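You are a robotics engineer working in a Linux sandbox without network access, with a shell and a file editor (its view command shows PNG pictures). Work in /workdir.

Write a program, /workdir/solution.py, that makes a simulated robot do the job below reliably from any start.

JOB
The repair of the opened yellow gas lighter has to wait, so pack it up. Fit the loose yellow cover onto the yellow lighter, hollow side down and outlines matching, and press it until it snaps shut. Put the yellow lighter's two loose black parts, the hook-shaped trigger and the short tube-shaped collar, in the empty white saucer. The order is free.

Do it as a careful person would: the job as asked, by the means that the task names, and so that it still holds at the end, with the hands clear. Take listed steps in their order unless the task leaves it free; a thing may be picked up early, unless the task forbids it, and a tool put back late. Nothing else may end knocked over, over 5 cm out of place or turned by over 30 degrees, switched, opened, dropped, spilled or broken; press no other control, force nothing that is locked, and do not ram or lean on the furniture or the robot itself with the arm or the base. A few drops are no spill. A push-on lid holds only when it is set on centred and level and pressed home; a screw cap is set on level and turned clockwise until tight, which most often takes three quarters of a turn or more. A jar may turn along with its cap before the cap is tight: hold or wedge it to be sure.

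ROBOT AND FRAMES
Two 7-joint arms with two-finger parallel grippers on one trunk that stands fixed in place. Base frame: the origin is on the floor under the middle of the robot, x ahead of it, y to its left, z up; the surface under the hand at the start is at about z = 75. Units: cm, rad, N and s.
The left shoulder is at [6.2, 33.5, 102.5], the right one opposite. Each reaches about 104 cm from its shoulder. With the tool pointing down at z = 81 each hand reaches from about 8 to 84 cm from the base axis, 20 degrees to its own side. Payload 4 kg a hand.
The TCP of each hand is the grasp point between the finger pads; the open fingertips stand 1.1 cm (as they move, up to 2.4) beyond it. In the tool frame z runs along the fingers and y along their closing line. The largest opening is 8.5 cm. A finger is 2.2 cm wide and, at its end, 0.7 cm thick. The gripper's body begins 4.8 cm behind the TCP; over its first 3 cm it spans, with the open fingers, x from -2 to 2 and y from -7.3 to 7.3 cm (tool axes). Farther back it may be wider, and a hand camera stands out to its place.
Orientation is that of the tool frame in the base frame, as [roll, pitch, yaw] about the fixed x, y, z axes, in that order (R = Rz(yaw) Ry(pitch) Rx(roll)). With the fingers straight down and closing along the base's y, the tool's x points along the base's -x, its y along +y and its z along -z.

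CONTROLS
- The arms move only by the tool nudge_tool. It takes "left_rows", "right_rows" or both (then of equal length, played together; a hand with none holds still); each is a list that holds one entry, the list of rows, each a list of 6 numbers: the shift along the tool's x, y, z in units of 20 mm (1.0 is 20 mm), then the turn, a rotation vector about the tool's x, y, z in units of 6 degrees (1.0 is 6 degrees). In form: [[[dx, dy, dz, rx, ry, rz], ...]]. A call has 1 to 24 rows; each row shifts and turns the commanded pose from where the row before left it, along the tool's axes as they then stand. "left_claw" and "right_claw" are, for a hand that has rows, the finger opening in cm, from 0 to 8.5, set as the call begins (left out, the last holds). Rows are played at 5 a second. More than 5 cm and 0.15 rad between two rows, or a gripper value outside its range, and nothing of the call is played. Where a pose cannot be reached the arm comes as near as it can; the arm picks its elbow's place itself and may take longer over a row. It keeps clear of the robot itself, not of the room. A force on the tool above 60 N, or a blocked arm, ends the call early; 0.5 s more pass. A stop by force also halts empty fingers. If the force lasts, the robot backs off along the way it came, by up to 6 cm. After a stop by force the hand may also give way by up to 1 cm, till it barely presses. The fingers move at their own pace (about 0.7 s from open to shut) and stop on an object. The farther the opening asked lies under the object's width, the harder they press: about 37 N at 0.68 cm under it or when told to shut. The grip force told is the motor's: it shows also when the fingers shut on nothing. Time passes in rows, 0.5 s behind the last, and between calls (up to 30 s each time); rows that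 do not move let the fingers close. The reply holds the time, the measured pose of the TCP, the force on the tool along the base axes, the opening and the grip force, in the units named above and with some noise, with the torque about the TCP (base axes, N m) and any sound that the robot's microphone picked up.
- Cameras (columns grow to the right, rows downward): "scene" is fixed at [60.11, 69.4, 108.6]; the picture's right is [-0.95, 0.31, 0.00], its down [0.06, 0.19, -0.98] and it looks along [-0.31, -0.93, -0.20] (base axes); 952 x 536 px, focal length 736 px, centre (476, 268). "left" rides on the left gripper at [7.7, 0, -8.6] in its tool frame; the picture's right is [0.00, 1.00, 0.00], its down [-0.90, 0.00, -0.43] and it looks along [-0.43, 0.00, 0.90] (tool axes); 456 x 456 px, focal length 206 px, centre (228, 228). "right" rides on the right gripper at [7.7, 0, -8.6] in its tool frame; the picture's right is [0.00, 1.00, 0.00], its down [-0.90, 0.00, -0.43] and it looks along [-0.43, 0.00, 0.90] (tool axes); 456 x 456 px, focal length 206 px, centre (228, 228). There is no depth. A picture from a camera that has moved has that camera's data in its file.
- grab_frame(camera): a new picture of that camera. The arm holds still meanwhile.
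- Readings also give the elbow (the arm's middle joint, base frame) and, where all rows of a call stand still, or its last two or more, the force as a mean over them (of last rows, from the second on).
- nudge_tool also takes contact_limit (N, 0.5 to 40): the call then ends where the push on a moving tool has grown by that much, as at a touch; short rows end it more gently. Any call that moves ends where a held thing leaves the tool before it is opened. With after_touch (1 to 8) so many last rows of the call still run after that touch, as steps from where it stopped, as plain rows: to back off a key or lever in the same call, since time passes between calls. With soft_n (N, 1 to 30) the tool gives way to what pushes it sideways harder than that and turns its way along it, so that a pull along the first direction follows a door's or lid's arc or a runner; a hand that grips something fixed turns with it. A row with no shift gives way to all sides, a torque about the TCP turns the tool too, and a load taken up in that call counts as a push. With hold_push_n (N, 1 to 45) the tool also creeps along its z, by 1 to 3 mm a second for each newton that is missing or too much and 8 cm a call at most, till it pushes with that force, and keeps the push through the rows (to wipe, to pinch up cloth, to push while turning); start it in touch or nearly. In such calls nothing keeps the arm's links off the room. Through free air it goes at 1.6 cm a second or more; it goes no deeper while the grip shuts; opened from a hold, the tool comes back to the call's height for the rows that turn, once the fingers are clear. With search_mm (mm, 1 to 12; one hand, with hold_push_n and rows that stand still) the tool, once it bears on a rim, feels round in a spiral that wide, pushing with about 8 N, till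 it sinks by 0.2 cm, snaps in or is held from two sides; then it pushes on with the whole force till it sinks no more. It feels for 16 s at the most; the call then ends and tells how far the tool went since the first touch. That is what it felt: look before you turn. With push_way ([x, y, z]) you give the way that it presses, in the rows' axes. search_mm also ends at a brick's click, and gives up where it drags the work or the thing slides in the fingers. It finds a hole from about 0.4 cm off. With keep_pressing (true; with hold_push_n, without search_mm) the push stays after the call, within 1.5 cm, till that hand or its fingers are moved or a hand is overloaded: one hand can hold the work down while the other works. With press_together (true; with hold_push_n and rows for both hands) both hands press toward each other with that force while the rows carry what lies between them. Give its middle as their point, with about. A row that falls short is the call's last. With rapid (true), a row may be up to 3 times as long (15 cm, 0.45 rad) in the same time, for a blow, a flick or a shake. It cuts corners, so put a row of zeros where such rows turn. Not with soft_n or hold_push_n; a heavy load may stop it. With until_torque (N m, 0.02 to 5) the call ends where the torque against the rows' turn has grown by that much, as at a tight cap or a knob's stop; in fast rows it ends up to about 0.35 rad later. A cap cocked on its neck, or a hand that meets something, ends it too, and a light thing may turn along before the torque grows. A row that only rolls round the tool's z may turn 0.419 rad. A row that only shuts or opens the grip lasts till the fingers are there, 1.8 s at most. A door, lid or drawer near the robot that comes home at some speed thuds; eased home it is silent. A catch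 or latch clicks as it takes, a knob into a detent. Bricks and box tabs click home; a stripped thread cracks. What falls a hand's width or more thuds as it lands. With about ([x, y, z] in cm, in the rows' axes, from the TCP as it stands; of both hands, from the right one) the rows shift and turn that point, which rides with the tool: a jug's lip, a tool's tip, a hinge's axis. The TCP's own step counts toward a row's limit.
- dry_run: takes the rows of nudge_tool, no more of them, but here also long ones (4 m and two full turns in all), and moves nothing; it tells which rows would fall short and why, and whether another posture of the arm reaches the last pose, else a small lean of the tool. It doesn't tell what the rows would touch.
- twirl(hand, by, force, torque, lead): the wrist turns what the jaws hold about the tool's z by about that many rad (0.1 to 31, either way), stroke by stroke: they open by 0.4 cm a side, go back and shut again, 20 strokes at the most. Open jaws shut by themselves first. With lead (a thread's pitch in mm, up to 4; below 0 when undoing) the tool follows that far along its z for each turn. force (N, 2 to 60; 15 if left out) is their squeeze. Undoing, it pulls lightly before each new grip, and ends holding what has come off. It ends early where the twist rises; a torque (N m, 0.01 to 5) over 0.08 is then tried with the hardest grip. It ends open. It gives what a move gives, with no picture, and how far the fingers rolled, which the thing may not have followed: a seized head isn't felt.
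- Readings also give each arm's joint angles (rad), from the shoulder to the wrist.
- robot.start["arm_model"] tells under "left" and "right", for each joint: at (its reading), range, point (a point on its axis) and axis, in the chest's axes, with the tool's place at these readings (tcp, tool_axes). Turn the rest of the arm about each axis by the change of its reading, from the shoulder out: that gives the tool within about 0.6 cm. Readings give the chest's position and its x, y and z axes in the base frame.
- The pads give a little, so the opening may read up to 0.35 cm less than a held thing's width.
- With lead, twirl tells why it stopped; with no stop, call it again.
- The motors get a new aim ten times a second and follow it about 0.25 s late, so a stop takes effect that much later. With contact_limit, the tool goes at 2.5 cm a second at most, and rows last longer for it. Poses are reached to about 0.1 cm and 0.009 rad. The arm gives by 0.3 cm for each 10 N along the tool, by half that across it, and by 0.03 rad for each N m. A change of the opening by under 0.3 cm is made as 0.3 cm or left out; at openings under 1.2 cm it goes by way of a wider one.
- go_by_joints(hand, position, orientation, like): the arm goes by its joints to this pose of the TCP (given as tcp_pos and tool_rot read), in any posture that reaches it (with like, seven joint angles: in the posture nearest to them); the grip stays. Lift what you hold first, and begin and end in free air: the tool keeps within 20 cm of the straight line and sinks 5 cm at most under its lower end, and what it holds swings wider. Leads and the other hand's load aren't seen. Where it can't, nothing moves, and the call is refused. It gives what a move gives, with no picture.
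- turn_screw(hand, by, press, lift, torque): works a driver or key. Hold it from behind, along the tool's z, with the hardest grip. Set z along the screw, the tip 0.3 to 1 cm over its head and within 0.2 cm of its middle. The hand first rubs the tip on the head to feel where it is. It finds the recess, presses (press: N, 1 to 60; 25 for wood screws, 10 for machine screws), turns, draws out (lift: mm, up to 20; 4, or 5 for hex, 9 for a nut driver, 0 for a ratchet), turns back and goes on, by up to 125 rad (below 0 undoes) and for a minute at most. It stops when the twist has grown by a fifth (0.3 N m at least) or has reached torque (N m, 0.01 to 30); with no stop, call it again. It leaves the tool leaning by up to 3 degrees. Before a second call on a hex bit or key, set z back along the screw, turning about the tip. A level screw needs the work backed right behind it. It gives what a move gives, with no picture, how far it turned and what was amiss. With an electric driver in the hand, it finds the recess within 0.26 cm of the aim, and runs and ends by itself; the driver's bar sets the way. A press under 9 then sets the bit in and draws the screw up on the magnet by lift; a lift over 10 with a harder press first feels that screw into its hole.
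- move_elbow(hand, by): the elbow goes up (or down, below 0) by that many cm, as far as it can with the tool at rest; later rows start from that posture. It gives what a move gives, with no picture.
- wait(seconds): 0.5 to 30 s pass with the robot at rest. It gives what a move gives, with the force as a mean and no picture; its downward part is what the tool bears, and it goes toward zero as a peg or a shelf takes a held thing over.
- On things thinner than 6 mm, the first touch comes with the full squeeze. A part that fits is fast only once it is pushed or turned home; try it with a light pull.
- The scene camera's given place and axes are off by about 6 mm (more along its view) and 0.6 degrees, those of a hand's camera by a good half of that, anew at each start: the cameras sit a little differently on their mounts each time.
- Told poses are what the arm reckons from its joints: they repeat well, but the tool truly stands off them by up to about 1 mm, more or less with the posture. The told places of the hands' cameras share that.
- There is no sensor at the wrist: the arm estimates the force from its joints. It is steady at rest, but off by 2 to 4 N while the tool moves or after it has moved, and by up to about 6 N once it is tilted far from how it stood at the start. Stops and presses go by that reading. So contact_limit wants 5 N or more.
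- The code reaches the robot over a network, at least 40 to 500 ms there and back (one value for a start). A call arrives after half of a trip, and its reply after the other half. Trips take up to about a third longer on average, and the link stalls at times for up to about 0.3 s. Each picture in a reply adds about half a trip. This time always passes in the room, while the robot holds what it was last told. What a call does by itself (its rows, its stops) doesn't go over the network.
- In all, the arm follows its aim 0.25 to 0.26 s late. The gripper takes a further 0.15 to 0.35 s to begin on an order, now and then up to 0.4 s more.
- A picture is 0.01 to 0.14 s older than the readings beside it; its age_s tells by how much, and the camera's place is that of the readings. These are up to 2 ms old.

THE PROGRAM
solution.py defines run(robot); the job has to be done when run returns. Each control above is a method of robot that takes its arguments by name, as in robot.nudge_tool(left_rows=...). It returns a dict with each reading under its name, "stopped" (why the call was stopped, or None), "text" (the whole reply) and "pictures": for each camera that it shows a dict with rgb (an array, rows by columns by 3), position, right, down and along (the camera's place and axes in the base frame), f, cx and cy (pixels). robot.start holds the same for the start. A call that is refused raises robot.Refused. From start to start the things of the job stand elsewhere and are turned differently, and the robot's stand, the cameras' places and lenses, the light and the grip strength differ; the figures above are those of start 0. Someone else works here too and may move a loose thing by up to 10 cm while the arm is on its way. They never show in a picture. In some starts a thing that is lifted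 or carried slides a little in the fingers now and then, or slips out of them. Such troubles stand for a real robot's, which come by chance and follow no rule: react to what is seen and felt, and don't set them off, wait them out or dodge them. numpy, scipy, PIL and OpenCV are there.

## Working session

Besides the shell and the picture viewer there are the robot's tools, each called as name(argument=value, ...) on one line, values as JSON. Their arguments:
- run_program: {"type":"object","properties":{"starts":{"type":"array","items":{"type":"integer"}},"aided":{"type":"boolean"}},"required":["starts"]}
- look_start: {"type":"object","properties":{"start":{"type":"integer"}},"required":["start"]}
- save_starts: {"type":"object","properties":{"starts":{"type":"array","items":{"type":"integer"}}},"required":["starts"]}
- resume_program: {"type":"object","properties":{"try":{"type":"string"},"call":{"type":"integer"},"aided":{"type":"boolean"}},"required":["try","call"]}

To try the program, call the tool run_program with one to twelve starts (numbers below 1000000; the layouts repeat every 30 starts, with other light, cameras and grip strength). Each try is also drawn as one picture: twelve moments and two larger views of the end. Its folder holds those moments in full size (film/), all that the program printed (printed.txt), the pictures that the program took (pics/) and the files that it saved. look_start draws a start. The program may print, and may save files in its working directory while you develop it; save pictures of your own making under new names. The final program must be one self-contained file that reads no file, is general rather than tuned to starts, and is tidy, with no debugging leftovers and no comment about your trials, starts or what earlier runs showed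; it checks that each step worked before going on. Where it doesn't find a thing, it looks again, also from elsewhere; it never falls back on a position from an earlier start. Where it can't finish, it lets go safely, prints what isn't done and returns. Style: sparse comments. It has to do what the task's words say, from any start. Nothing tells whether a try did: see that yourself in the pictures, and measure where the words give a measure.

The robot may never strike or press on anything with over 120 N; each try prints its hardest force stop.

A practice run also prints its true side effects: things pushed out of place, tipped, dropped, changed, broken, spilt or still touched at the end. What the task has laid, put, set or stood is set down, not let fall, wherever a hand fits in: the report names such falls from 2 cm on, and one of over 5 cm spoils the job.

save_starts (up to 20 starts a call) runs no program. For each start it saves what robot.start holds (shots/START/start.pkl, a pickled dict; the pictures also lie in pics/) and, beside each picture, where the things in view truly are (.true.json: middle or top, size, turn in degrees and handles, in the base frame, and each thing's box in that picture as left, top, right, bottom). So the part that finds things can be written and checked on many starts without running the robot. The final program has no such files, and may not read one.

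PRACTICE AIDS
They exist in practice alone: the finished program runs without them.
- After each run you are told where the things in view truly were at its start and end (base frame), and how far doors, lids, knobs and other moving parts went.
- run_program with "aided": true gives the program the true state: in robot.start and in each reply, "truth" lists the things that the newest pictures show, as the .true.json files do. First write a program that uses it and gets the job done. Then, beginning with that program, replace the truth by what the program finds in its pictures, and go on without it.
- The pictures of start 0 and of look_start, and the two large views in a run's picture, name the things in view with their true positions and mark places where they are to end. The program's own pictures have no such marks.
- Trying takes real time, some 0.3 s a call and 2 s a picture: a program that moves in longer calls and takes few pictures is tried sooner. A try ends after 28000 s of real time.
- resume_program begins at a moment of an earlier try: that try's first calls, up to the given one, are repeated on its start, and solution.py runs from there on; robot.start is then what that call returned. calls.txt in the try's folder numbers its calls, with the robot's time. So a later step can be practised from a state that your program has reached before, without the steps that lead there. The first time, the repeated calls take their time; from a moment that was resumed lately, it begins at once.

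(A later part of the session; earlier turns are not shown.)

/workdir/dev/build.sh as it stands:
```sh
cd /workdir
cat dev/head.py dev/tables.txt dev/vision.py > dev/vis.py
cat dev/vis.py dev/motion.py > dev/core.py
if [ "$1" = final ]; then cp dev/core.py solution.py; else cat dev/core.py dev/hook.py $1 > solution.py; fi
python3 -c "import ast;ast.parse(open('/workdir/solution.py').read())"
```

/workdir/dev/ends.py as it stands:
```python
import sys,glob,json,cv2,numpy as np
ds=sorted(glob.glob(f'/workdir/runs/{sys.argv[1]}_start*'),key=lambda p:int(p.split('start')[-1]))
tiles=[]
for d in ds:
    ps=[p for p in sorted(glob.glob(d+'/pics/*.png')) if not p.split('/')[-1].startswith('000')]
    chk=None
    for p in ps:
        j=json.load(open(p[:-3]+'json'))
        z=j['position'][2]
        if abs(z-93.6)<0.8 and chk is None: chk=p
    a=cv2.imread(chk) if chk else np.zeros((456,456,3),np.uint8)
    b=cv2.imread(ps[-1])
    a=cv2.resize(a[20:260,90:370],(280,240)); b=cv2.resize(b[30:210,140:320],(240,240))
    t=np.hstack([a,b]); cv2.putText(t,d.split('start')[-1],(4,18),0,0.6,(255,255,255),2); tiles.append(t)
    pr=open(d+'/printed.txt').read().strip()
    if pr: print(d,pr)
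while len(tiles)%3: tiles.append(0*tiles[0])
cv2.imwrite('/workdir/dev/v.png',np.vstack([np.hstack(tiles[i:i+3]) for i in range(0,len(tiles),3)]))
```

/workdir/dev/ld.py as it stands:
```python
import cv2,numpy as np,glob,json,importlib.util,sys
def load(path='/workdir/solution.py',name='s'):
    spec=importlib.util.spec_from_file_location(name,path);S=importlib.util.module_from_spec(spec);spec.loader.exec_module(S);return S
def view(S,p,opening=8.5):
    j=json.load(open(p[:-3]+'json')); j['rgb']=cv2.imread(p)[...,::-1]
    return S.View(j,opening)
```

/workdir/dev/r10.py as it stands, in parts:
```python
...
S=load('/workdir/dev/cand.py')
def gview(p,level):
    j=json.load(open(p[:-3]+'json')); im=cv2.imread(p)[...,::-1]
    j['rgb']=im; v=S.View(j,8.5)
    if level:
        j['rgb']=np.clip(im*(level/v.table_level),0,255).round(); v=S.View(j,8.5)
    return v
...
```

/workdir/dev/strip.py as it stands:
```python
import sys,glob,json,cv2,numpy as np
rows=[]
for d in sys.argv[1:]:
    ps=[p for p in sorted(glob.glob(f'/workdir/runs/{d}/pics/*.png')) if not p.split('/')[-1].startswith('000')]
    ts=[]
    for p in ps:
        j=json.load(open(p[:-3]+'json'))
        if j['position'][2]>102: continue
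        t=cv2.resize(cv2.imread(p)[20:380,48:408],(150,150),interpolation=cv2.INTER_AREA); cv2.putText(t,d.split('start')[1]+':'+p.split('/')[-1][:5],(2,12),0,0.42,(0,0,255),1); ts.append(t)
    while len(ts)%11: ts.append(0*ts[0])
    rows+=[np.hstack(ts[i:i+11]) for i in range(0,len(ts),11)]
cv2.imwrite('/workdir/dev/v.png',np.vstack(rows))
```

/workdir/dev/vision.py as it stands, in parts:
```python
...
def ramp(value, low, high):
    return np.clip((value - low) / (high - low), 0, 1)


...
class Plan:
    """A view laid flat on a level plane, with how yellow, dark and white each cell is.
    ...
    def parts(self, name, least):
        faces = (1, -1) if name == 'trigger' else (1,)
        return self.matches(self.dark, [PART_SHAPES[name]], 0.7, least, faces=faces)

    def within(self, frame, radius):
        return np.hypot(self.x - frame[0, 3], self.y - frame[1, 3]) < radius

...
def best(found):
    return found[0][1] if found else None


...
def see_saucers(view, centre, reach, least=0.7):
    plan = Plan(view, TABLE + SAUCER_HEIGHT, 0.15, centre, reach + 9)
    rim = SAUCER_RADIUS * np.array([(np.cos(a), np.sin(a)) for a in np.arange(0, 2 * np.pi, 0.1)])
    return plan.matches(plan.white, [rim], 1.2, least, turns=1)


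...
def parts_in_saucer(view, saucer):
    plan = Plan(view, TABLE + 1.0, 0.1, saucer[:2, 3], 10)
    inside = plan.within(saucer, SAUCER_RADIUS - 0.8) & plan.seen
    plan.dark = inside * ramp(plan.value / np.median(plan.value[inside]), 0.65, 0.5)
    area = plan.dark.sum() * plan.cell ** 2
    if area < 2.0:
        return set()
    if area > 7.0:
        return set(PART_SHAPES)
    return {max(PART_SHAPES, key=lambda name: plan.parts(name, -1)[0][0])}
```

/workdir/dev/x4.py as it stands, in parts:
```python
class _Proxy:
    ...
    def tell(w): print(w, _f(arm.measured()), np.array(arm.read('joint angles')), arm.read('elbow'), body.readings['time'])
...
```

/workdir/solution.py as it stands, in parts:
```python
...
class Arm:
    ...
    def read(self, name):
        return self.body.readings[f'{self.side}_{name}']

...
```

```bash
cd /workdir && cat > dev/r11.py <<'E'
import sys,os; sys.path.insert(0,'/workdir/dev')
from r10 import *
def job(item):
    d,pics,ref=item; out=[]
    for p in sorted(glob.glob(d+'/pics/*_right.png')):
        if p<=pics[-1][0]: continue
        z=json.load(open(p[:-3]+'json'))['position'][2]
        if not 97<z<102: continue
        v=gview(p,0); s=S.best(S.see_saucers(v,v.position[:2],8,0.65))
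        if s is None: continue
        a=S.parts_in_saucer(v,s)
        for L in (0,180,205):
            w=gview(p,L); plan=S.Plan(w,76,0.1,s[:2,3],10)
            inside=plan.within(s,S.SAUCER_RADIUS-0.8)&plan.seen; med=np.median(plan.value[inside])
            for k in (0,1.6,1.8):
                plan.dark=inside*S.ramp(plan.value/max(med,k*w.table_level),0.65,0.5)
                sc=[plan.parts(n,-1)[0][0] for n in S.PART_SHAPES] if len(a)==1 else [0,0]
                out.append((L,k,tuple(sorted(a)),plan.dark.sum()*0.01,sc[0]-sc[1],med/w.table_level,p))
    return out
if __name__=='__main__':
    R=pickle.load(open('/workdir/dev/reg.pkl','rb'))
    with mp.Pool(2) as P: res=sum(P.map(job,R,1),[])
    T=collections.defaultdict(list)
    for r in res: T[r[:3]].append(r[3:6])
    for k in sorted(T):
        A=np.array(T[k]); print(k,len(A),'area',np.percentile(A[:,0],[0,50,100]).round(1),'trig-col',np.percentile(A[:,1],[0,100]).round(2),'ratio',np.percentile(A[:,2],[0,50,100]).round(2))
E
time python3 dev/r11.py
```

```text
(0, 0, ()) 66 area [0. 0. 0.] trig-col [0. 0.] ratio [1.66 2.2  2.7 ]
(0, 0, ('collar', 'trigger')) 55 area [ 7.6  9.1 10.6] trig-col [0. 0.] ratio [1.61 2.11 2.55]
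(0, 0, ('trigger',)) 58 area [2.8 4.2 4.9] trig-col [0.07 0.21] ratio [1.52 2.15 2.63]
(0, 1.6, ()) 66 area [0. 0. 0.] trig-col [0. 0.] ratio [1.66 2.2  2.7 ]
(0, 1.6, ('collar', 'trigger')) 55 area [ 7.6  9.1 10.6] trig-col [0. 0.] ratio [1.61 2.11 2.55]
(0, 1.6, ('trigger',)) 58 area [2.9 4.2 4.9] trig-col [0.08 0.21] ratio [1.52 2.15 2.63]
(0, 1.8, ()) 66 area [0. 0. 0.] trig-col [0. 0.] ratio [1.66 2.2  2.7 ]
(0, 1.8, ('collar', 'trigger')) 55 area [ 7.6  9.1 10.6] trig-col [0. 0.] ratio [1.61 2.11 2.55]
(0, 1.8, ('trigger',)) 58 area [3.3 4.2 4.9] trig-col [0.11 0.21] ratio [1.52 2.15 2.63]
(180, 0, ()) 66 area [0. 0. 0.] trig-col [0. 0.] ratio [1.42 1.42 1.42]
(180, 0, ('collar', 'trigger')) 55 area [5.9 7.7 8.9] trig-col [0. 0.] ratio [1.41 1.42 1.42]
(180, 0, ('trigger',)) 58 area [2.3 3.4 4.2] trig-col [0.03 0.2 ] ratio [1.42 1.42 1.42]
(180, 1.6, ()) 66 area [0. 0. 0.] trig-col [0. 0.] ratio [1.42 1.42 1.42]
(180, 1.6, ('collar', 'trigger')) 55 area [6.5 8.1 9.3] trig-col [0. 0.] ratio [1.41 1.42 1.42]
(180, 1.6, ('trigger',)) 58 area [2.7 3.6 4.4] trig-col [0.05 0.21] ratio [1.42 1.42 1.42]
(180, 1.8, ()) 66 area [0. 0. 0.] trig-col [0. 0.] ratio [1.42 1.42 1.42]
(180, 1.8, ('collar', 'trigger')) 55 area [ 7.1  8.6 10. ] trig-col [0. 0.] ratio [1.41 1.42 1.42]
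(180, 1.8, ('trigger',)) 58 area [3.1 3.9 4.7] trig-col [0.09 0.22] ratio [1.42 1.42 1.42]
(205, 0, ()) 66 area [0. 0. 0.] trig-col [0. 0.] ratio [1.24 1.24 1.24]
(205, 0, ('collar', 'trigger')) 55 area [5.4 7.3 8.7] trig-col [0. 0.] ratio [1.24 1.24 1.24]
(205, 0, ('trigger',)) 58 area [2.  3.1 4. ] trig-col [0.02 0.19] ratio [1.24 1.24 1.24]
(205, 1.6, ()) 66 area [0. 0. 0.] trig-col [0. 0.] ratio [1.24 1.24 1.24]
(205, 1.6, ('collar', 'trigger')) 55 area [6.5 8.2 9.4] trig-col [0. 0.] ratio [1.24 1.24 1.24]
(205, 1.6, ('trigger',)) 58 area [2.7 3.7 4.5] trig-col [0.06 0.21] ratio [1.24 1.24 1.24]
(205, 1.8, ()) 66 area [0. 0. 0.] trig-col [0. 0.] ratio [1.24 1.24 1.24]
(205, 1.8, ('collar', 'trigger')) 55 area [ 7.2  8.9 10.2] trig-col [0. 0.] ratio [1.24 1.24 1.24]
(205, 1.8, ('trigger',)) 58 area [3.2 4.  4.9] trig-col [0.1  0.23] ratio [1.24 1.24 1.24]
real	2m9.909s
user	4m15.333s
sys	0m0.695s
```

```bash
cd /workdir && python3 - <<'E'
p='dev/vision.py'; s=open(p).read()
old="""    plan.dark = inside * ramp(plan.value / np.median(plan.value[inside]), 0.65, 0.5)
"""
new="""    # An overexposed saucer is brighter than the picture can tell.
    white = np.clip(1.8 * view.table_level, np.median(plan.value[inside]), 370)
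    plan.dark = inside * ramp(plan.value / white, 0.65, 0.5)
"""
assert old in s; s=s.replace(old,new)
assert "area > 7.0" in s; s=s.replace("area > 7.0","area > 6.7")
open(p,'w').write(s)
E
sh dev/build.sh final; cp solution.py dev/final_v3.py; diff dev/final_v2.py solution.py; awk 'length>120' solution.py | wc -l; python3 -m pyflakes solution.py 2>&1 | head -3
```

```text
158c158,159
<     Dark is measured against the ground around, which counts as at most so much brighter than the table.
---
>     In an overexposed view yellow may be washed out to white. Dark is measured against the ground around,
>     which counts as at most so much brighter than the table.
170c171,172
<         self.yellow = ramp(red - blue, 20, 45) * ramp(green - blue, 5, 20)
---
>         washed_out = ramp(red, 240, 250) * ramp(view.table_level, 155, 175)
>         self.yellow = np.maximum(ramp(red - blue, 20, 45) * ramp(green - blue, 5, 20), washed_out)
298a301,308
> def patch(view, frame, x_range, y_range, z):
>     """Over a level patch of a shell: where it is in view, and where it is bright or, in shadow, deep yellow."""
>     x, y = np.meshgrid(np.linspace(*x_range, 8), np.linspace(*y_range, 6))
>     pixels = view.project(placed(frame, np.dstack([x, y, np.full_like(x, z)])))
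>     red, warmth = view.sample(view.rgb[..., 0], pixels), view.sample(view.warmth, pixels)
>     return view.sample(view.clear, pixels, 0) > 0, (red > view.table_level) | (warmth > 0.65 * red)
> 
> 
300,304c310,318
<     """The open lighter shows its black igniter where the cover is yellow, or white with glare."""
<     x, y = np.meshgrid(np.linspace(-1.8, -0.4, 8), np.linspace(0.4, 1.0, 6))
<     pixels = view.project(placed(frame, np.dstack([x, y, np.full_like(x, 0.3)])))
<     red, warmth = (np.median(view.sample(image, pixels)) for image in (view.rgb[..., 0], view.warmth))
<     return view.sample(view.clear, pixels, 0).mean() > 0.5 and red < 235 and warmth < min(40, 0.55 * red)
---
>     """The open lighter shows its black igniter."""
>     seen, yellow = patch(view, frame, (-1.8, -0.4), (0.4, 1.0), 0.3)
>     return seen.mean() > 0.5 and yellow.mean() < 0.5
> 
> 
> def could_be_cover(view, frame):
>     """Unlike a chance fit on the open lighter, the cover has a plain back and lies about level lengthwise."""
>     seen, yellow = patch(view, frame, (-3, -0.6), (-0.6, 1.0), 0.8)
>     return abs(frame[2, 0]) < 0.16 and (seen & ~yellow).mean() < 0.12
316c330,331
<             if share > 0.4 and is_open(view, fitted) == (name == 'lighter'):
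---
>             needed = 0.4 if name == 'lighter' or could_be_cover(view, fitted) else 0.75
>             if share > needed and is_open(view, fitted) == (name == 'lighter'):
364c379,381
<     plan.dark = inside * ramp(plan.value / np.median(plan.value[inside]), 0.65, 0.5)
---
>     # An overexposed saucer is brighter than the picture can tell.
>     white = np.clip(1.8 * view.table_level, np.median(plan.value[inside]), 370)
>     plan.dark = inside * ramp(plan.value / white, 0.65, 0.5)
368c385
<     if area > 7.0:
---
>     if area > 6.7:
0
python3.13: No module named pyflakes
```

run_program(starts=[321,312])

```text
start 321: the program ran to its end; ended at 217 s after 128 calls; force stops 0; side effects: none; picture: runs/034_start321/film.png
truly, at the start (base frame, cm): gas lighter middle [42.5, 2.9, 75.7], turned 20.0 degrees; lighter trigger middle [44.5, -8.9, 75.4], turned -31.0 degrees; parts saucer middle [42.4, -41.2, 76.0], turned 51.0 degrees; lighter collar middle [74.0, -6.6, 75.9], turned -174.0 degrees; lighter cover middle [42.5, 18.7, 75.5], turned -90.0 degrees; ignition wire middle [39.9, 2.3, 76.1]; tape roll middle [67.2, 29.5, 76.3], turned -70.0 degrees; yellow lighter igniter button middle [37.2, 1.6, 75.9], slid to -0.0 (shut 0.0, open 0.4); nozzle insulator middle [63.7, -0.5, 75.4], turned -62.0 degrees; yellow lighter gas lever middle [36.5, 0.3, 76.1], slid to -0.0 (shut 0.0, open 0.4); lace mat middle [70.0, 5.0, 75.0], its own corners [[57.6, 22.3, 75.0], [57.6, -12.4, 75.0], [82.4, -12.4, 75.0], [82.4, 22.3, 75.0]], 100% lying open; yellow lighter flame lever middle [36.0, -1.3, 75.9], turned to 0.0 degrees (shut -14.0, open 14.0); tweezers middle [60.5, 42.6, 75.4], turned -8.0 degrees; tweezer arm middle [60.0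, 43.1, 75.4], turned to -0.0 degrees (shut 0.0, open 4.0); small screwdriver middle [67.5, -5.7, 75.8], turned 51.0 degrees; spare slide catch middle [81.0, 7.4, 75.3], turned 16.0 degrees
truly, at the end (base frame, cm): gas lighter middle [42.4, 2.9, 75.7], turned 20.0 degrees; lighter trigger middle [42.2, -42.7, 76.0], turned -114.0 degrees; parts saucer middle [42.4, -41.2, 76.0], turned 51.0 degrees; lighter collar middle [42.8, -39.3, 76.4], turned 168.0 degrees; pliers middle [59.8, 51.2, 75.8], turned -22.0 degrees; tweezers middle [60.5, 42.6, 75.4], turned -8.0 degrees; candle snuffer middle [58.6, -56.7, 76.6], turned -78.0 degrees; tweezer arm middle [60.0, 43.1, 75.4], turned to -0.0 degrees (shut 0.0, open 4.0)
truly, parts that move: yellow lighter igniter button slides from 0 (shut) to 4 (open) mm: -0 at the start, -0 to -0 on the way, -0 at the end; yellow lighter gas lever slides from 0 (shut) to 4 (open) mm: -0 at the start, -0 to -0 on the way, -0 at the end; yellow lighter flame lever turns from -14 (shut) to 14 (open) degrees: 0 at the start, 0 to 0 on the way, 0 at the end; tweezer arm turns from 0 (shut) to 4 (open) degrees: -0 at the start, -0 to -0 on the way, -0 at the end

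start 312: the program ran to its end; ended at 184 s after 102 calls; force stops 0; side effects: none; picture: runs/034_start312/film.png
truly, at the start (base frame, cm): gas lighter middle [43.1, 5.5, 75.7], turned 0.0 degrees; lighter trigger middle [47.5, -2.1, 75.4], turned -102.0 degrees; parts saucer middle [50.2, -28.3, 76.0], turned 4.0 degrees; lighter collar middle [74.0, -6.6, 75.9], turned -174.0 degrees; lighter cover middle [42.5, 18.7, 75.5], turned -90.0 degrees; ignition wire middle [40.5, 5.8, 76.1]; gas hose middle [39.8, 5.5, 75.6]; yellow lighter igniter button middle [37.7, 6.1, 75.9], slid to -0.0 (shut 0.0, open 0.4); yellow lighter gas lever middle [36.6, 5.1, 76.1], slid to -0.0 (shut 0.0, open 0.4); small screwdriver middle [67.5, -5.7, 75.8], turned 51.0 degrees; tape roll middle [67.2, 29.5, 76.3], turned -70.0 degrees; yellow lighter flame lever middle [35.7, 3.8, 75.9], turned to 0.0 degrees (shut -14.0, open 14.0); lace mat middle [70.0, 5.0, 75.0], its own corners [[57.6, 22.3, 75.0], [57.6, -12.4, 75.0], [82.4, -12.4, 75.0], [82.4, 22.3, 75.0]], 100% lying open; tweezers middle [60.5, 42.6, 75.4], turned -8.0 degrees; tweezer arm middle [60.0, 43.1, 75.4], turned to -0.0 degrees (shut 0.0, open 4.0); spare slide catch middle [81.0, 7.4, 75.3], turned 16.0 degrees
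truly, at the end (base frame, cm): gas lighter middle [43.1, 5.4, 75.7], turned -1.0 degrees; lighter trigger middle [50.0, -30.6, 76.0], turned -89.0 degrees; parts saucer middle [50.1, -28.7, 76.0], turned 4.0 degrees; lighter collar middle [49.8, -28.0, 76.3], turned -173.0 degrees; tweezers middle [60.5, 42.6, 75.4], turned -8.0 degrees
truly, parts that move: yellow lighter igniter button slides from 0 (shut) to 4 (open) mm: -0 at the start, -0 to -0 on the way, -0 at the end; yellow lighter gas lever slides from 0 (shut) to 4 (open) mm: -0 at the start, -0 to -0 on the way, -0 at the end; yellow lighter flame lever turns from -14 (shut) to 14 (open) degrees: 0 at the start, 0 to 0 on the way, 0 at the end; tweezer arm turns from 0 (shut) to 4 (open) degrees: -0 at the start, -0 to -0 on the way, -0 at the end
```

run_program(starts=[420,421,422,423,424,425,426,427,428,429])

```text
start 420: the program ran to its end; ended at 186 s after 103 calls; force stops 0; side effects: none; picture: runs/035_start420/film.png
truly, at the start (base frame, cm): gas lighter middle [38.1, -4.5, 75.7], turned 0.0 degrees; lighter trigger middle [35.8, -18.5, 75.4], turned -128.0 degrees; parts saucer middle [38.7, -46.5, 76.0], turned -93.0 degrees; lighter collar middle [69.0, -16.6, 75.9], turned -174.0 degrees; lighter cover middle [37.5, 8.7, 75.5], turned -90.0 degrees; ignition wire middle [35.5, -4.2, 76.1]; gas hose middle [34.8, -4.5, 75.6]; yellow lighter igniter button middle [32.7, -3.9, 75.9], slid to -0.0 (shut 0.0, open 0.4); yellow lighter gas lever middle [31.6, -4.9, 76.1], slid to -0.0 (shut 0.0, open 0.4); yellow lighter flame lever middle [30.7, -6.2, 75.9], turned to 0.0 degrees (shut -14.0, open 14.0); nozzle insulator middle [58.7, -10.5, 75.4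], turned -62.0 degrees; tape roll middle [62.2, 19.5, 76.3], turned -70.0 degrees; lace mat middle [65.0, -5.0, 75.0], its own corners [[52.6, 12.3, 75.0], [52.6, -22.3, 75.0], [77.4, -22.3, 75.0], [77.4, 12.3, 75.0]], 100% lying open; can cap middle [75.0, -58.0, 91.1], turned 110.0 degrees; small screwdriver middle [62.5, -15.7, 75.8], turned 51.0 degrees; tweezers middle [55.5, 32.6, 75.4], turned -8.0 degrees
truly, at the end (base frame, cm): gas lighter middle [38.1, -4.6, 75.7], turned 0.0 degrees; lighter trigger middle [37.8, -48.5, 76.0], turned -125.0 degrees; parts saucer middle [38.6, -46.6, 76.0], turned -93.0 degrees; lighter collar middle [39.4, -45.4, 76.4], turned 157.0 degrees; pliers middle [54.8, 41.3, 75.8], turned -22.0 degrees; tweezers middle [55.5, 32.6, 75.4], turned -8.0 degrees; tweezer arm middle [55.0, 33.1, 75.4], turned to -0.0 degrees (shut 0.0, open 4.0); candle snuffer middle [53.6, -66.6, 76.6], turned -78.0 degrees
truly, parts that move: yellow lighter igniter button slides from 0 (shut) to 4 (open) mm: -0 at the start, -0 to -0 on the way, -0 at the end; yellow lighter gas lever slides from 0 (shut) to 4 (open) mm: -0 at the start, -0 to -0 on the way, -0 at the end; yellow lighter flame lever turns from -14 (shut) to 14 (open) degrees: 0 at the start, 0 to 0 on the way, 0 at the end; tweezer arm turns from 0 (shut) to 4 (open) degrees: -0 at the start, -0 to -0 on the way, -0 at the end

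start 421: the program ran to its end; ended at 217 s after 102 calls; force stops 0; side effects: none; picture: runs/035_start421/film.png
truly, at the start (base frame, cm): gas lighter middle [43.1, 0.5, 75.7], turned 0.0 degrees; lighter trigger middle [36.4, -16.8, 75.4], turned 41.0 degrees; parts saucer middle [39.4, -34.7, 76.0], turned 80.0 degrees; lighter collar middle [74.0, -11.6, 75.9], turned -174.0 degrees; ignition wire middle [40.5, 0.8, 76.1]; yellow lighter igniter button middle [37.7, 1.1, 75.9], slid to -0.0 (shut 0.0, open 0.4); lighter cover middle [42.5, 13.7, 75.5], turned -90.0 degrees; yellow lighter gas lever middle [36.6, 0.1, 76.1], slid to -0.0 (shut 0.0, open 0.4); yellow lighter flame lever middle [35.7, -1.2, 75.9], turned to 0.0 degrees (shut -14.0, open 14.0); can cap middle [80.0, -53.0, 91.1], turned 110.0 degrees; nozzle insulator middle [63.7, -5.5, 75.4], turned -62.0 degrees; candle snuffer middle [58.6, -61.7, 76.6], turned -78.0 degrees; small screwdriver middle [67.5, -10.7, 75.8], turned 51.0 degrees; butane can middle [80.0, -53.0, 82.8], turned 110.0 degrees; lace mat middle [70.0, 0.0, 75.0], its own corners [[57.6, 17.3, 75.0], [57.6, -17.4, 75.0], [82.4, -17.4, 75.0], [82.4, 17.3, 75.0]], 100% lying open; tape roll middle [67.2, 24.5, 76.3], turned -70.0 degrees
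truly, at the end (base frame, cm): gas lighter middle [43.2, 0.4, 75.7], turned 0.0 degrees; lighter trigger middle [38.8, -36.3, 76.0], turned 79.0 degrees; parts saucer middle [39.3, -34.8, 76.0], turned 81.0 degrees; lighter collar middle [39.3, -33.0, 76.4], turned 177.0 degrees; pliers middle [59.8, 46.2, 75.8], turned -22.0 degrees; tweezers middle [60.5, 37.6, 75.4], turned -8.0 degrees; tweezer arm middle [60.0, 38.1, 75.4], turned to -0.0 degrees (shut 0.0, open 4.0); candle snuffer middle [58.6, -61.7, 76.6], turned -78.0 degrees
truly, parts that move: yellow lighter igniter button slides from 0 (shut) to 4 (open) mm: -0 at the start, -0 to -0 on the way, -0 at the end; yellow lighter gas lever slides from 0 (shut) to 4 (open) mm: -0 at the start, -0 to -0 on the way, -0 at the end; yellow lighter flame lever turns from -14 (shut) to 14 (open) degrees: 0 at the start, 0 to 0 on the way, 0 at the end; tweezer arm turns from 0 (shut) to 4 (open) degrees: -0 at the start, -0 to -0 on the way, -0 at the end

start 422: the program ran to its end; ended at 181 s after 102 calls; force stops 0; side effects: none; picture: runs/035_start422/film.png
truly, at the start (base frame, cm): gas lighter middle [38.1, 5.5, 75.7], turned 0.0 degrees; lighter trigger middle [24.5, -11.2, 75.4], turned -24.0 degrees; parts saucer middle [39.4, -30.6, 76.0], turned -164.0 degrees; lighter collar middle [69.0, -6.6, 75.9], turned -174.0 degrees; ignition wire middle [35.5, 5.8, 76.1]; gas hose middle [34.8, 5.5, 75.6]; yellow lighter gas lever middle [31.6, 5.1, 76.1], slid to -0.0 (shut 0.0, open 0.4); lighter cover middle [37.5, 18.7, 75.5], turned -90.0 degrees; yellow lighter flame lever middle [30.7, 3.8, 75.9], turned to 0.0 degrees (shut -14.0, open 14.0); small screwdriver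 middle [62.5, -5.7, 75.8], turned 51.0 degrees; nozzle insulator middle [58.7, -0.5, 75.4], turned -62.0 degrees; lace mat middle [65.0, 5.0, 75.0], its own corners [[52.6, 22.3, 75.0], [52.6, -12.3, 75.0], [77.4, -12.3, 75.0], [77.4, 22.3, 75.0]], 100% lying open; can cap middle [75.0, -48.0, 91.1], turned 110.0 degrees; tape roll middle [62.2, 29.5, 76.3], turned -70.0 degrees; butane can middle [75.0, -48.0, 82.8], turned 110.0 degrees; case screw middle [71.6, 0.4, 75.2], turned -117.0 degrees
truly, at the end (base frame, cm): gas lighter middle [38.2, 5.4, 75.7], turned 0.0 degrees; lighter trigger middle [38.4, -32.5, 76.0], turned -97.0 degrees; parts saucer middle [39.4, -30.6, 76.0], turned -164.0 degrees; lighter collar middle [38.2, -28.8, 76.4], turned -171.0 degrees; pliers middle [54.8, 51.3, 75.8], turned -22.0 degrees; tweezers middle [55.5, 42.6, 75.4], turned -8.0 degrees; candle snuffer middle [53.6, -56.6, 76.6], turned -78.0 degrees; tweezer arm middle [55.0, 43.1, 75.4], turned to -0.0 degrees (shut 0.0, open 4.0); tape roll middle [62.2, 29.5, 76.3], turned -70.0 degrees
truly, parts that move: yellow lighter gas lever slides from 0 (shut) to 4 (open) mm: -0 at the start, -0 to -0 on the way, -0 at the end; yellow lighter flame lever turns from -14 (shut) to 14 (open) degrees: 0 at the start, 0 to 0 on the way, 0 at the end; tweezer arm turns from 0 (shut) to 4 (open) degrees: -0 at the start, -0 to -0 on the way, -0 at the end; yellow lighter igniter button slides from 0 (shut) to 4 (open) mm: -0 at the start, -0 to -0 on the way, -0 at the end

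start 423: the program ran to its end; ended at 196 s after 106 calls; force stops 0; side effects: none; picture: runs/035_start423/film.png
truly, at the start (base frame, cm): gas lighter middle [43.1, 15.5, 75.7], turned 0.0 degrees; lighter trigger middle [34.4, 21.7, 75.4], turned 14.0 degrees; parts saucer middle [36.4, -1.2, 76.0], turned 59.0 degrees; lighter collar middle [74.0, 3.4, 75.9], turned -174.0 degrees; lighter cover middle [42.5, 28.7, 75.5], turned -90.0 degrees; tape roll middle [67.2, 39.5, 76.3], turned -70.0 degrees; ignition wire middle [40.5, 15.8, 76.1]; yellow lighter flame lever middle [35.7, 13.8, 75.9], turned to 0.0 degrees (shut -14.0, open 14.0); gas hose middle [39.8, 15.5, 75.6]; small screwdriver middle [67.5, 4.3, 75.8], turned 51.0 degrees; tweezers middle [60.5, 52.6, 75.4], turned -8.0 degrees; yellow lighter gas lever middle [36.6, 15.1, 76.1], slid to -0.0 (shut 0.0, open 0.4); tweezer arm middle [60.0, 53.1, 75.4], turned to -0.0 degrees (shut 0.0, open 4.0); yellow lighter igniter button middle [37.7, 16.1, 75.9], slid to -0.0 (shut 0.0, open 0.4); nozzle insulator middle [63.7, 9.5, 75.4], turned -62.0 degrees; pliers middle [59.8, 61.3, 75.8], turned -22.0 degrees
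truly, at the end (base frame, cm): gas lighter middle [43.2, 15.4, 75.7], turned 0.0 degrees; lighter trigger middle [35.4, -2.1, 76.0], turned 30.0 degrees; parts saucer middle [36.4, -1.2, 76.0], turned 59.0 degrees; lighter collar middle [38.0, -0.1, 76.4], turned 133.0 degrees; candle snuffer middle [58.6, -46.6, 76.6], turned -78.0 degrees; lighter cover middle [37.6, 15.4, 76.4], turned 0.0 degrees; ignition wire middle [40.6, 15.7, 76.1]; sponge middle [68.0, -51.0, 76.6]; spray bottle trigger middle [74.7, -60.1, 97.5], turned to -0.0 degrees (shut 0.0, open 20.0); tape roll middle [67.2, 39.5, 76.3], turned -70.0 degrees
truly, parts that move: yellow lighter flame lever turns from -14 (shut) to 14 (open) degrees: 0 at the start, 0 to 0 on the way, 0 at the end; yellow lighter gas lever slides from 0 (shut) to 4 (open) mm: -0 at the start, -0 to -0 on the way, -0 at the end; tweezer arm turns from 0 (shut) to 4 (open) degrees: -0 at the start, -0 to -0 on the way, -0 at the end; yellow lighter igniter button slides from 0 (shut) to 4 (open) mm: -0 at the start, -0 to -0 on the way, -0 at the end; spray bottle trigger turns from 0 (shut) to 20 (open) degrees: -0 at the start, -0 to -0 on the way, -0 at the end

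start 424: the program ran to its end; ended at 186 s after 104 calls; force stops 0; side effects: none; picture: runs/035_start424/film.png
truly, at the start (base frame, cm): gas lighter middle [38.1, 0.5, 75.7], turned 0.0 degrees; lighter trigger middle [28.1, -27.2, 75.4], turned 154.0 degrees; parts saucer middle [31.4, -46.0, 76.0], turned 32.0 degrees; lighter collar middle [69.0, -11.6, 75.9], turned -174.0 degrees; can cap middle [75.0, -53.0, 91.1], turned 110.0 degrees; nozzle insulator middle [58.7, -5.5, 75.4], turned -62.0 degrees; lace mat middle [65.0, 0.0, 75.0], its own corners [[52.6, 17.3, 75.0], [52.6, -17.3, 75.0], [77.4, -17.3, 75.0], [77.4, 17.3, 75.0]], 100% lying open; candle snuffer middle [53.6, -61.6, 76.6], turned -78.0 degrees; small screwdriver middle [62.5, -10.7, 75.8], turned 51.0 degrees; ignition wire middle [35.5, 0.8, 76.1]; butane can middle [75.0, -53.0, 82.8], turned 110.0 degrees; gas hose middle [34.8, 0.5, 75.6]; lighter cover middle [37.5, 13.7, 75.5], turned -90.0 degrees; tape roll middle [62.2, 24.5, 76.3], turned -70.0 degrees; yellow lighter igniter button middle [32.7, 1.1, 75.9], slid to -0.0 (shut 0.0, open 0.4); yellow lighter gas lever middle [31.6, 0.1, 76.1], slid to -0.0 (shut 0.0, open 0.4)
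truly, at the end (base frame, cm): gas lighter middle [38.2, 0.5, 75.7], turned 0.0 degrees; lighter trigger middle [30.9, -47.8, 76.0], turned 53.0 degrees; parts saucer middle [31.5, -45.9, 76.0], turned 33.0 degrees; lighter collar middle [32.9, -44.5, 76.4], turned 154.0 degrees; pliers middle [54.8, 46.3, 75.8], turned -22.0 degrees; tweezers middle [55.5, 37.6, 75.4], turned -8.0 degrees; tweezer arm middle [55.0, 38.1, 75.4], turned to -0.0 degrees (shut 0.0, open 4.0); candle snuffer middle [53.6, -61.6, 76.6], turned -78.0 degrees; sponge middle [63.0, -66.0, 76.6]; can cap middle [75.0, -53.0, 91.1], turned 110.0 degrees
truly, parts that move: yellow lighter igniter button slides from 0 (shut) to 4 (open) mm: -0 at the start, -0 to -0 on the way, -0 at the end; yellow lighter gas lever slides from 0 (shut) to 4 (open) mm: -0 at the start, -0 to -0 on the way, -0 at the end; yellow lighter flame lever turns from -14 (shut) to 14 (open) degrees: 0 at the start, 0 to 0 on the way, 0 at the end; tweezer arm turns from 0 (shut) to 4 (open) degrees: -0 at the start, -0 to -0 on the way, -0 at the end

start 425: the program ran to its end; ended at 218 s after 116 calls; force stops 0; side effects: none; picture: runs/035_start425/film.png
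truly, at the start (base frame, cm): gas lighter middle [43.1, 5.5, 75.7], turned 0.0 degrees; lighter trigger middle [39.4, -7.7, 75.4], turned 110.0 degrees; parts saucer middle [40.0, -40.4, 76.0], turned 164.0 degrees; lighter collar middle [74.0, -6.6, 75.9], turned -174.0 degrees; ignition wire middle [40.5, 5.8, 76.1]; gas hose middle [39.8, 5.5, 75.6]; yellow lighter igniter button middle [37.7, 6.1, 75.9], slid to -0.0 (shut 0.0, open 0.4); yellow lighter gas lever middle [36.6, 5.1, 76.1], slid to -0.0 (shut 0.0, open 0.4); lighter cover middle [42.5, 18.7, 75.5], turned -90.0 degrees; can cap middle [80.0, -48.0, 91.1], turned 110.0 degrees; small screwdriver middle [67.5, -5.7, 75.8], turned 51.0 degrees; nozzle insulator middle [63.7, -0.5, 75.4], turned -62.0 degrees; butane can middle [80.0, -48.0, 82.8], turned 110.0 degrees; candle snuffer middle [58.6, -56.6, 76.6], turned -78.0 degrees; lace mat middle [70.0, 5.0, 75.0], its own corners [[57.6, 22.3, 75.0], [57.6, -12.3, 75.0], [82.4, -12.3, 75.0], [82.4, 22.3, 75.0]], 100% lying open; sponge middle [68.0, -61.0, 76.6]
truly, at the end (base frame, cm): gas lighter middle [43.1, 5.5, 75.7], turned 0.0 degrees; lighter trigger middle [39.8, -41.3, 76.0], turned 68.0 degrees; parts saucer middle [40.0, -40.4, 76.0], turned 164.0 degrees; lighter collar middle [40.6, -37.6, 76.4], turned 172.0 degrees; tweezers middle [60.5, 42.6, 75.4], turned -8.0 degrees; candle snuffer middle [58.6, -56.6, 76.6], turned -78.0 degrees
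truly, parts that move: yellow lighter igniter button slides from 0 (shut) to 4 (open) mm: -0 at the start, -0 to -0 on the way, -0 at the end; yellow lighter gas lever slides from 0 (shut) to 4 (open) mm: -0 at the start, -0 to -0 on the way, -0 at the end; tweezer arm turns from 0 (shut) to 4 (open) degrees: -0 at the start, -0 to -0 on the way, -0 at the end; yellow lighter flame lever turns from -14 (shut) to 14 (open) degrees: 0 at the start, 0 to 0 on the way, 0 at the end

start 426: the program ran to its end; ended at 222 s after 106 calls; force stops 0; side effects: none; picture: runs/035_start426/film.png
truly, at the start (base frame, cm): gas lighter middle [41.3, 9.2, 75.7], turned 13.0 degrees; lighter trigger middle [44.7, -1.7, 75.4], turned -108.0 degrees; parts saucer middle [40.2, -14.5, 76.0], turned -11.0 degrees; lighter collar middle [74.0, -1.6, 75.9], turned -174.0 degrees; lighter cover middle [42.5, 23.7, 75.5], turned -90.0 degrees; ignition wire middle [38.7, 8.9, 76.1]; gas hose middle [38.0, 8.4, 75.6]; yellow lighter igniter button middle [35.9, 8.7, 75.9], slid to -0.0 (shut 0.0, open 0.4); yellow lighter gas lever middle [35.0, 7.4, 76.1], slid to -0.0 (shut 0.0, open 0.4); nozzle insulator middle [63.7, 4.5, 75.4], turned -62.0 degrees; yellow lighter flame lever middle [34.4, 5.9, 75.9], turned to 0.0 degrees (shut -14.0, open 14.0); tape roll middle [67.2, 34.5, 76.3], turned -70.0 degrees; lace mat middle [70.0, 10.0, 75.0], its own corners [[57.6, 27.3, 75.0], [57.6, -7.4, 75.0], [82.4, -7.4, 75.0], [82.4, 27.3, 75.0]], 100% lying open; small screwdriver middle [67.5, -0.7, 75.8], turned 51.0 degrees; tweezers middle [60.5, 47.6, 75.4], turned -8.0 degrees; tweezer arm middle [60.0, 48.1, 75.4], turned to -0.0 degrees (shut 0.0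, open 4.0)
truly, at the end (base frame, cm): gas lighter middle [41.4, 9.1, 75.7], turned 13.0 degrees; lighter trigger middle [40.8, -16.0, 76.0], turned -70.0 degrees; parts saucer middle [40.2, -14.6, 76.0], turned -11.0 degrees; lighter collar middle [38.9, -13.2, 76.4], turned -149.0 degrees; tweezers middle [60.5, 47.6, 75.4], turned -8.0 degrees; pliers middle [59.8, 56.2, 75.8], turned -22.0 degrees; tweezer arm middle [60.0, 48.1, 75.4], turned to -0.0 degrees (shut 0.0, open 4.0)
truly, parts that move: yellow lighter igniter button slides from 0 (shut) to 4 (open) mm: -0 at the start, -0 to -0 on the way, -0 at the end; yellow lighter gas lever slides from 0 (shut) to 4 (open) mm: -0 at the start, -0 to -0 on the way, -0 at the end; yellow lighter flame lever turns from -14 (shut) to 14 (open) degrees: 0 at the start, 0 to 0 on the way, 0 at the end; tweezer arm turns from 0 (shut) to 4 (open) degrees: -0 at the start, -0 to -0 on the way, -0 at the end

start 427: the program ran to its end; ended at 256 s after 123 calls; force stops 0; side effects: none; picture: runs/035_start427/film.png
truly, at the start (base frame, cm): gas lighter middle [45.1, -8.4, 75.7], turned 50.0 degrees; lighter trigger middle [34.9, 13.0, 75.4], turned -163.0 degrees; parts saucer middle [49.0, -35.0, 76.0], turned 93.0 degrees; lighter collar middle [74.0, -6.6, 75.9], turned -174.0 degrees; lighter cover middle [42.5, 18.7, 75.5], turned -90.0 degrees; yellow lighter flame lever middle [41.6, -15.2, 75.9], turned to 0.0 degrees (shut -14.0, open 14.0); ignition wire middle [43.2, -10.2, 76.1]; gas hose middle [43.0, -11.0, 75.6]; small screwdriver middle [67.5, -5.7, 75.8], turned 51.0 degrees; nozzle insulator middle [63.7, -0.5, 75.4], turned -62.0 degrees; tape roll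 middle [67.2, 29.5, 76.3], turned -70.0 degrees; can cap middle [80.0, -48.0, 91.1], turned 110.0 degrees; lace mat middle [70.0, 5.0, 75.0], its own corners [[57.6, 22.3, 75.0], [57.6, -12.4, 75.0], [82.4, -12.4, 75.0], [82.4, 22.3, 75.0]], 100% lying open; tweezers middle [60.5, 42.6, 75.4], turned -8.0 degrees; candle snuffer middle [58.6, -56.7, 76.6], turned -78.0 degrees
truly, at the end (base frame, cm): gas lighter middle [45.0, -8.5, 75.7], turned 51.0 degrees; lighter trigger middle [48.8, -36.1, 76.0], turned 81.0 degrees; parts saucer middle [49.0, -35.0, 76.0], turned 93.0 degrees; lighter collar middle [48.8, -32.3, 76.4], turned 180.0 degrees; pliers middle [59.8, 51.2, 75.8], turned -22.0 degrees; tweezers middle [60.5, 42.6, 75.4], turned -8.0 degrees; candle snuffer middle [58.6, -56.7, 76.6], turned -78.0 degrees; tweezer arm middle [60.0, 43.1, 75.4], turned to -0.0 degrees (shut 0.0, open 4.0); lighter cover middle [41.5, -12.9, 76.4], turned 51.0 degrees
truly, parts that move: yellow lighter flame lever turns from -14 (shut) to 14 (open) degrees: 0 at the start, 0 to 0 on the way, 0 at the end; yellow lighter gas lever slides from 0 (shut) to 4 (open) mm: -0 at the start, -0 to -0 on the way, -0 at the end; tweezer arm turns from 0 (shut) to 4 (open) degrees: -0 at the start, -0 to -0 on the way, -0 at the end; yellow lighter igniter button slides from 0 (shut) to 4 (open) mm: -0 at the start, -0 to -0 on the way, -0 at the end

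start 428: the program ran to its end; ended at 329 s after 144 calls; force stops 0; side effects: none; picture: runs/035_start428/film.png
truly, at the start (base frame, cm): gas lighter middle [49.0, 1.9, 75.7], turned 45.0 degrees; lighter trigger middle [31.7, -5.4, 75.4], turned 126.0 degrees; parts saucer middle [49.2, -28.7, 76.0], turned 57.0 degrees; lighter collar middle [74.0, -1.6, 75.9], turned -174.0 degrees; lighter cover middle [42.5, 23.7, 75.5], turned -90.0 degrees; ignition wire middle [46.9, 0.3, 76.1]; can cap middle [80.0, -43.0, 91.1], turned 110.0 degrees; candle snuffer middle [58.6, -51.7, 76.6], turned -78.0 degrees; lace mat middle [70.0, 10.0, 75.0], its own corners [[57.6, 27.3, 75.0], [57.6, -7.4, 75.0], [82.4, -7.4, 75.0], [82.4, 27.3, 75.0]], 100% lying open; small screwdriver middle [67.5, -0.7, 75.8], turned 51.0 degrees; tape roll middle [67.2, 34.5, 76.3], turned -70.0 degrees; butane can middle [80.0, -43.0, 82.8], turned 110.0 degrees
truly, at the end (base frame, cm): gas lighter middle [49.1, 2.0, 75.7], turned 45.0 degrees; lighter trigger middle [49.6, -30.1, 76.0], turned 89.0 degrees; parts saucer middle [49.1, -28.2, 76.0], turned 57.0 degrees; lighter collar middle [49.3, -25.8, 76.3], turned -173.0 degrees; candle snuffer middle [58.6, -51.7, 76.6], turned -78.0 degrees; tweezers middle [60.5, 47.6, 75.4], turned -8.0 degrees; pliers middle [59.8, 56.2, 75.8], turned -22.0 degrees; tweezer arm middle [60.0, 48.1, 75.4], turned to -0.0 degrees (shut 0.0, open 4.0)
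truly, parts that move: yellow lighter gas lever slides from 0 (shut) to 4 (open) mm: -0 at the start, -0 to -0 on the way, -0 at the end; yellow lighter flame lever turns from -14 (shut) to 14 (open) degrees: 0 at the start, 0 to 0 on the way, 0 at the end; tweezer arm turns from 0 (shut) to 4 (open) degrees: -0 at the start, -0 to -0 on the way, -0 at the end; yellow lighter igniter button slides from 0 (shut) to 4 (open) mm: -0 at the start, -0 to -0 on the way, -0 at the end

start 429: the program ran to its end; ended at 225 s after 129 calls; force stops 0; side effects: none; picture: runs/035_start429/film.png
truly, at the start (base frame, cm): gas lighter middle [48.1, 5.5, 75.7], turned 0.0 degrees; lighter trigger middle [53.3, -7.2, 75.4], turned 35.0 degrees; parts saucer middle [47.3, -23.6, 76.0], turned 62.0 degrees; lighter collar middle [79.0, -6.6, 75.9], turned -174.0 degrees; ignition wire middle [45.5, 5.8, 76.1]; yellow lighter igniter button middle [42.7, 6.1, 75.9], slid to -0.0 (shut 0.0, open 0.4); yellow lighter gas lever middle [41.6, 5.1, 76.1], slid to -0.0 (shut 0.0, open 0.4); lighter cover middle [47.5, 18.7, 75.5], turned -90.0 degrees; gas hose middle [44.8, 5.5, 75.6]; yellow lighter flame lever middle [40.7, 3.8, 75.9], turned to 0.0 degrees (shut -14.0, open 14.0); small screwdriver middle [72.5, -5.7, 75.8], turned 51.0 degrees; nozzle insulator middle [68.7, -0.5, 75.4], turned -62.0 degrees; can cap middle [85.0, -48.0, 91.1], turned 110.0 degrees
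truly, at the end (base frame, cm): gas lighter middle [48.1, 5.5, 75.7], turned 0.0 degrees; lighter trigger middle [47.5, -25.1, 76.0], turned 94.0 degrees; parts saucer middle [47.3, -23.7, 76.0], turned 62.0 degrees; lighter collar middle [46.2, -21.9, 76.4], turned -167.0 degrees; candle snuffer middle [63.6, -56.7, 76.6], turned -78.0 degrees
truly, parts that move: yellow lighter igniter button slides from 0 (shut) to 4 (open) mm: -0 at the start, -0 to -0 on the way, -0 at the end; yellow lighter gas lever slides from 0 (shut) to 4 (open) mm: -0 at the start, -0 to -0 on the way, -0 at the end; yellow lighter flame lever turns from -14 (shut) to 14 (open) degrees: 0 at the start, 0 to 0 on the way, 0 at the end; tweezer arm turns from 0 (shut) to 4 (open) degrees: -0 at the start, -0 to -0 on the way, -0 at the end
```

```bash
cd /workdir && python3 dev/ends.py 035; cp dev/v.png dev/v035.png; python3 dev/strip.py 035_start425 035_start427 035_start428 035_start429 034_start321
```

```text
(no output)
```

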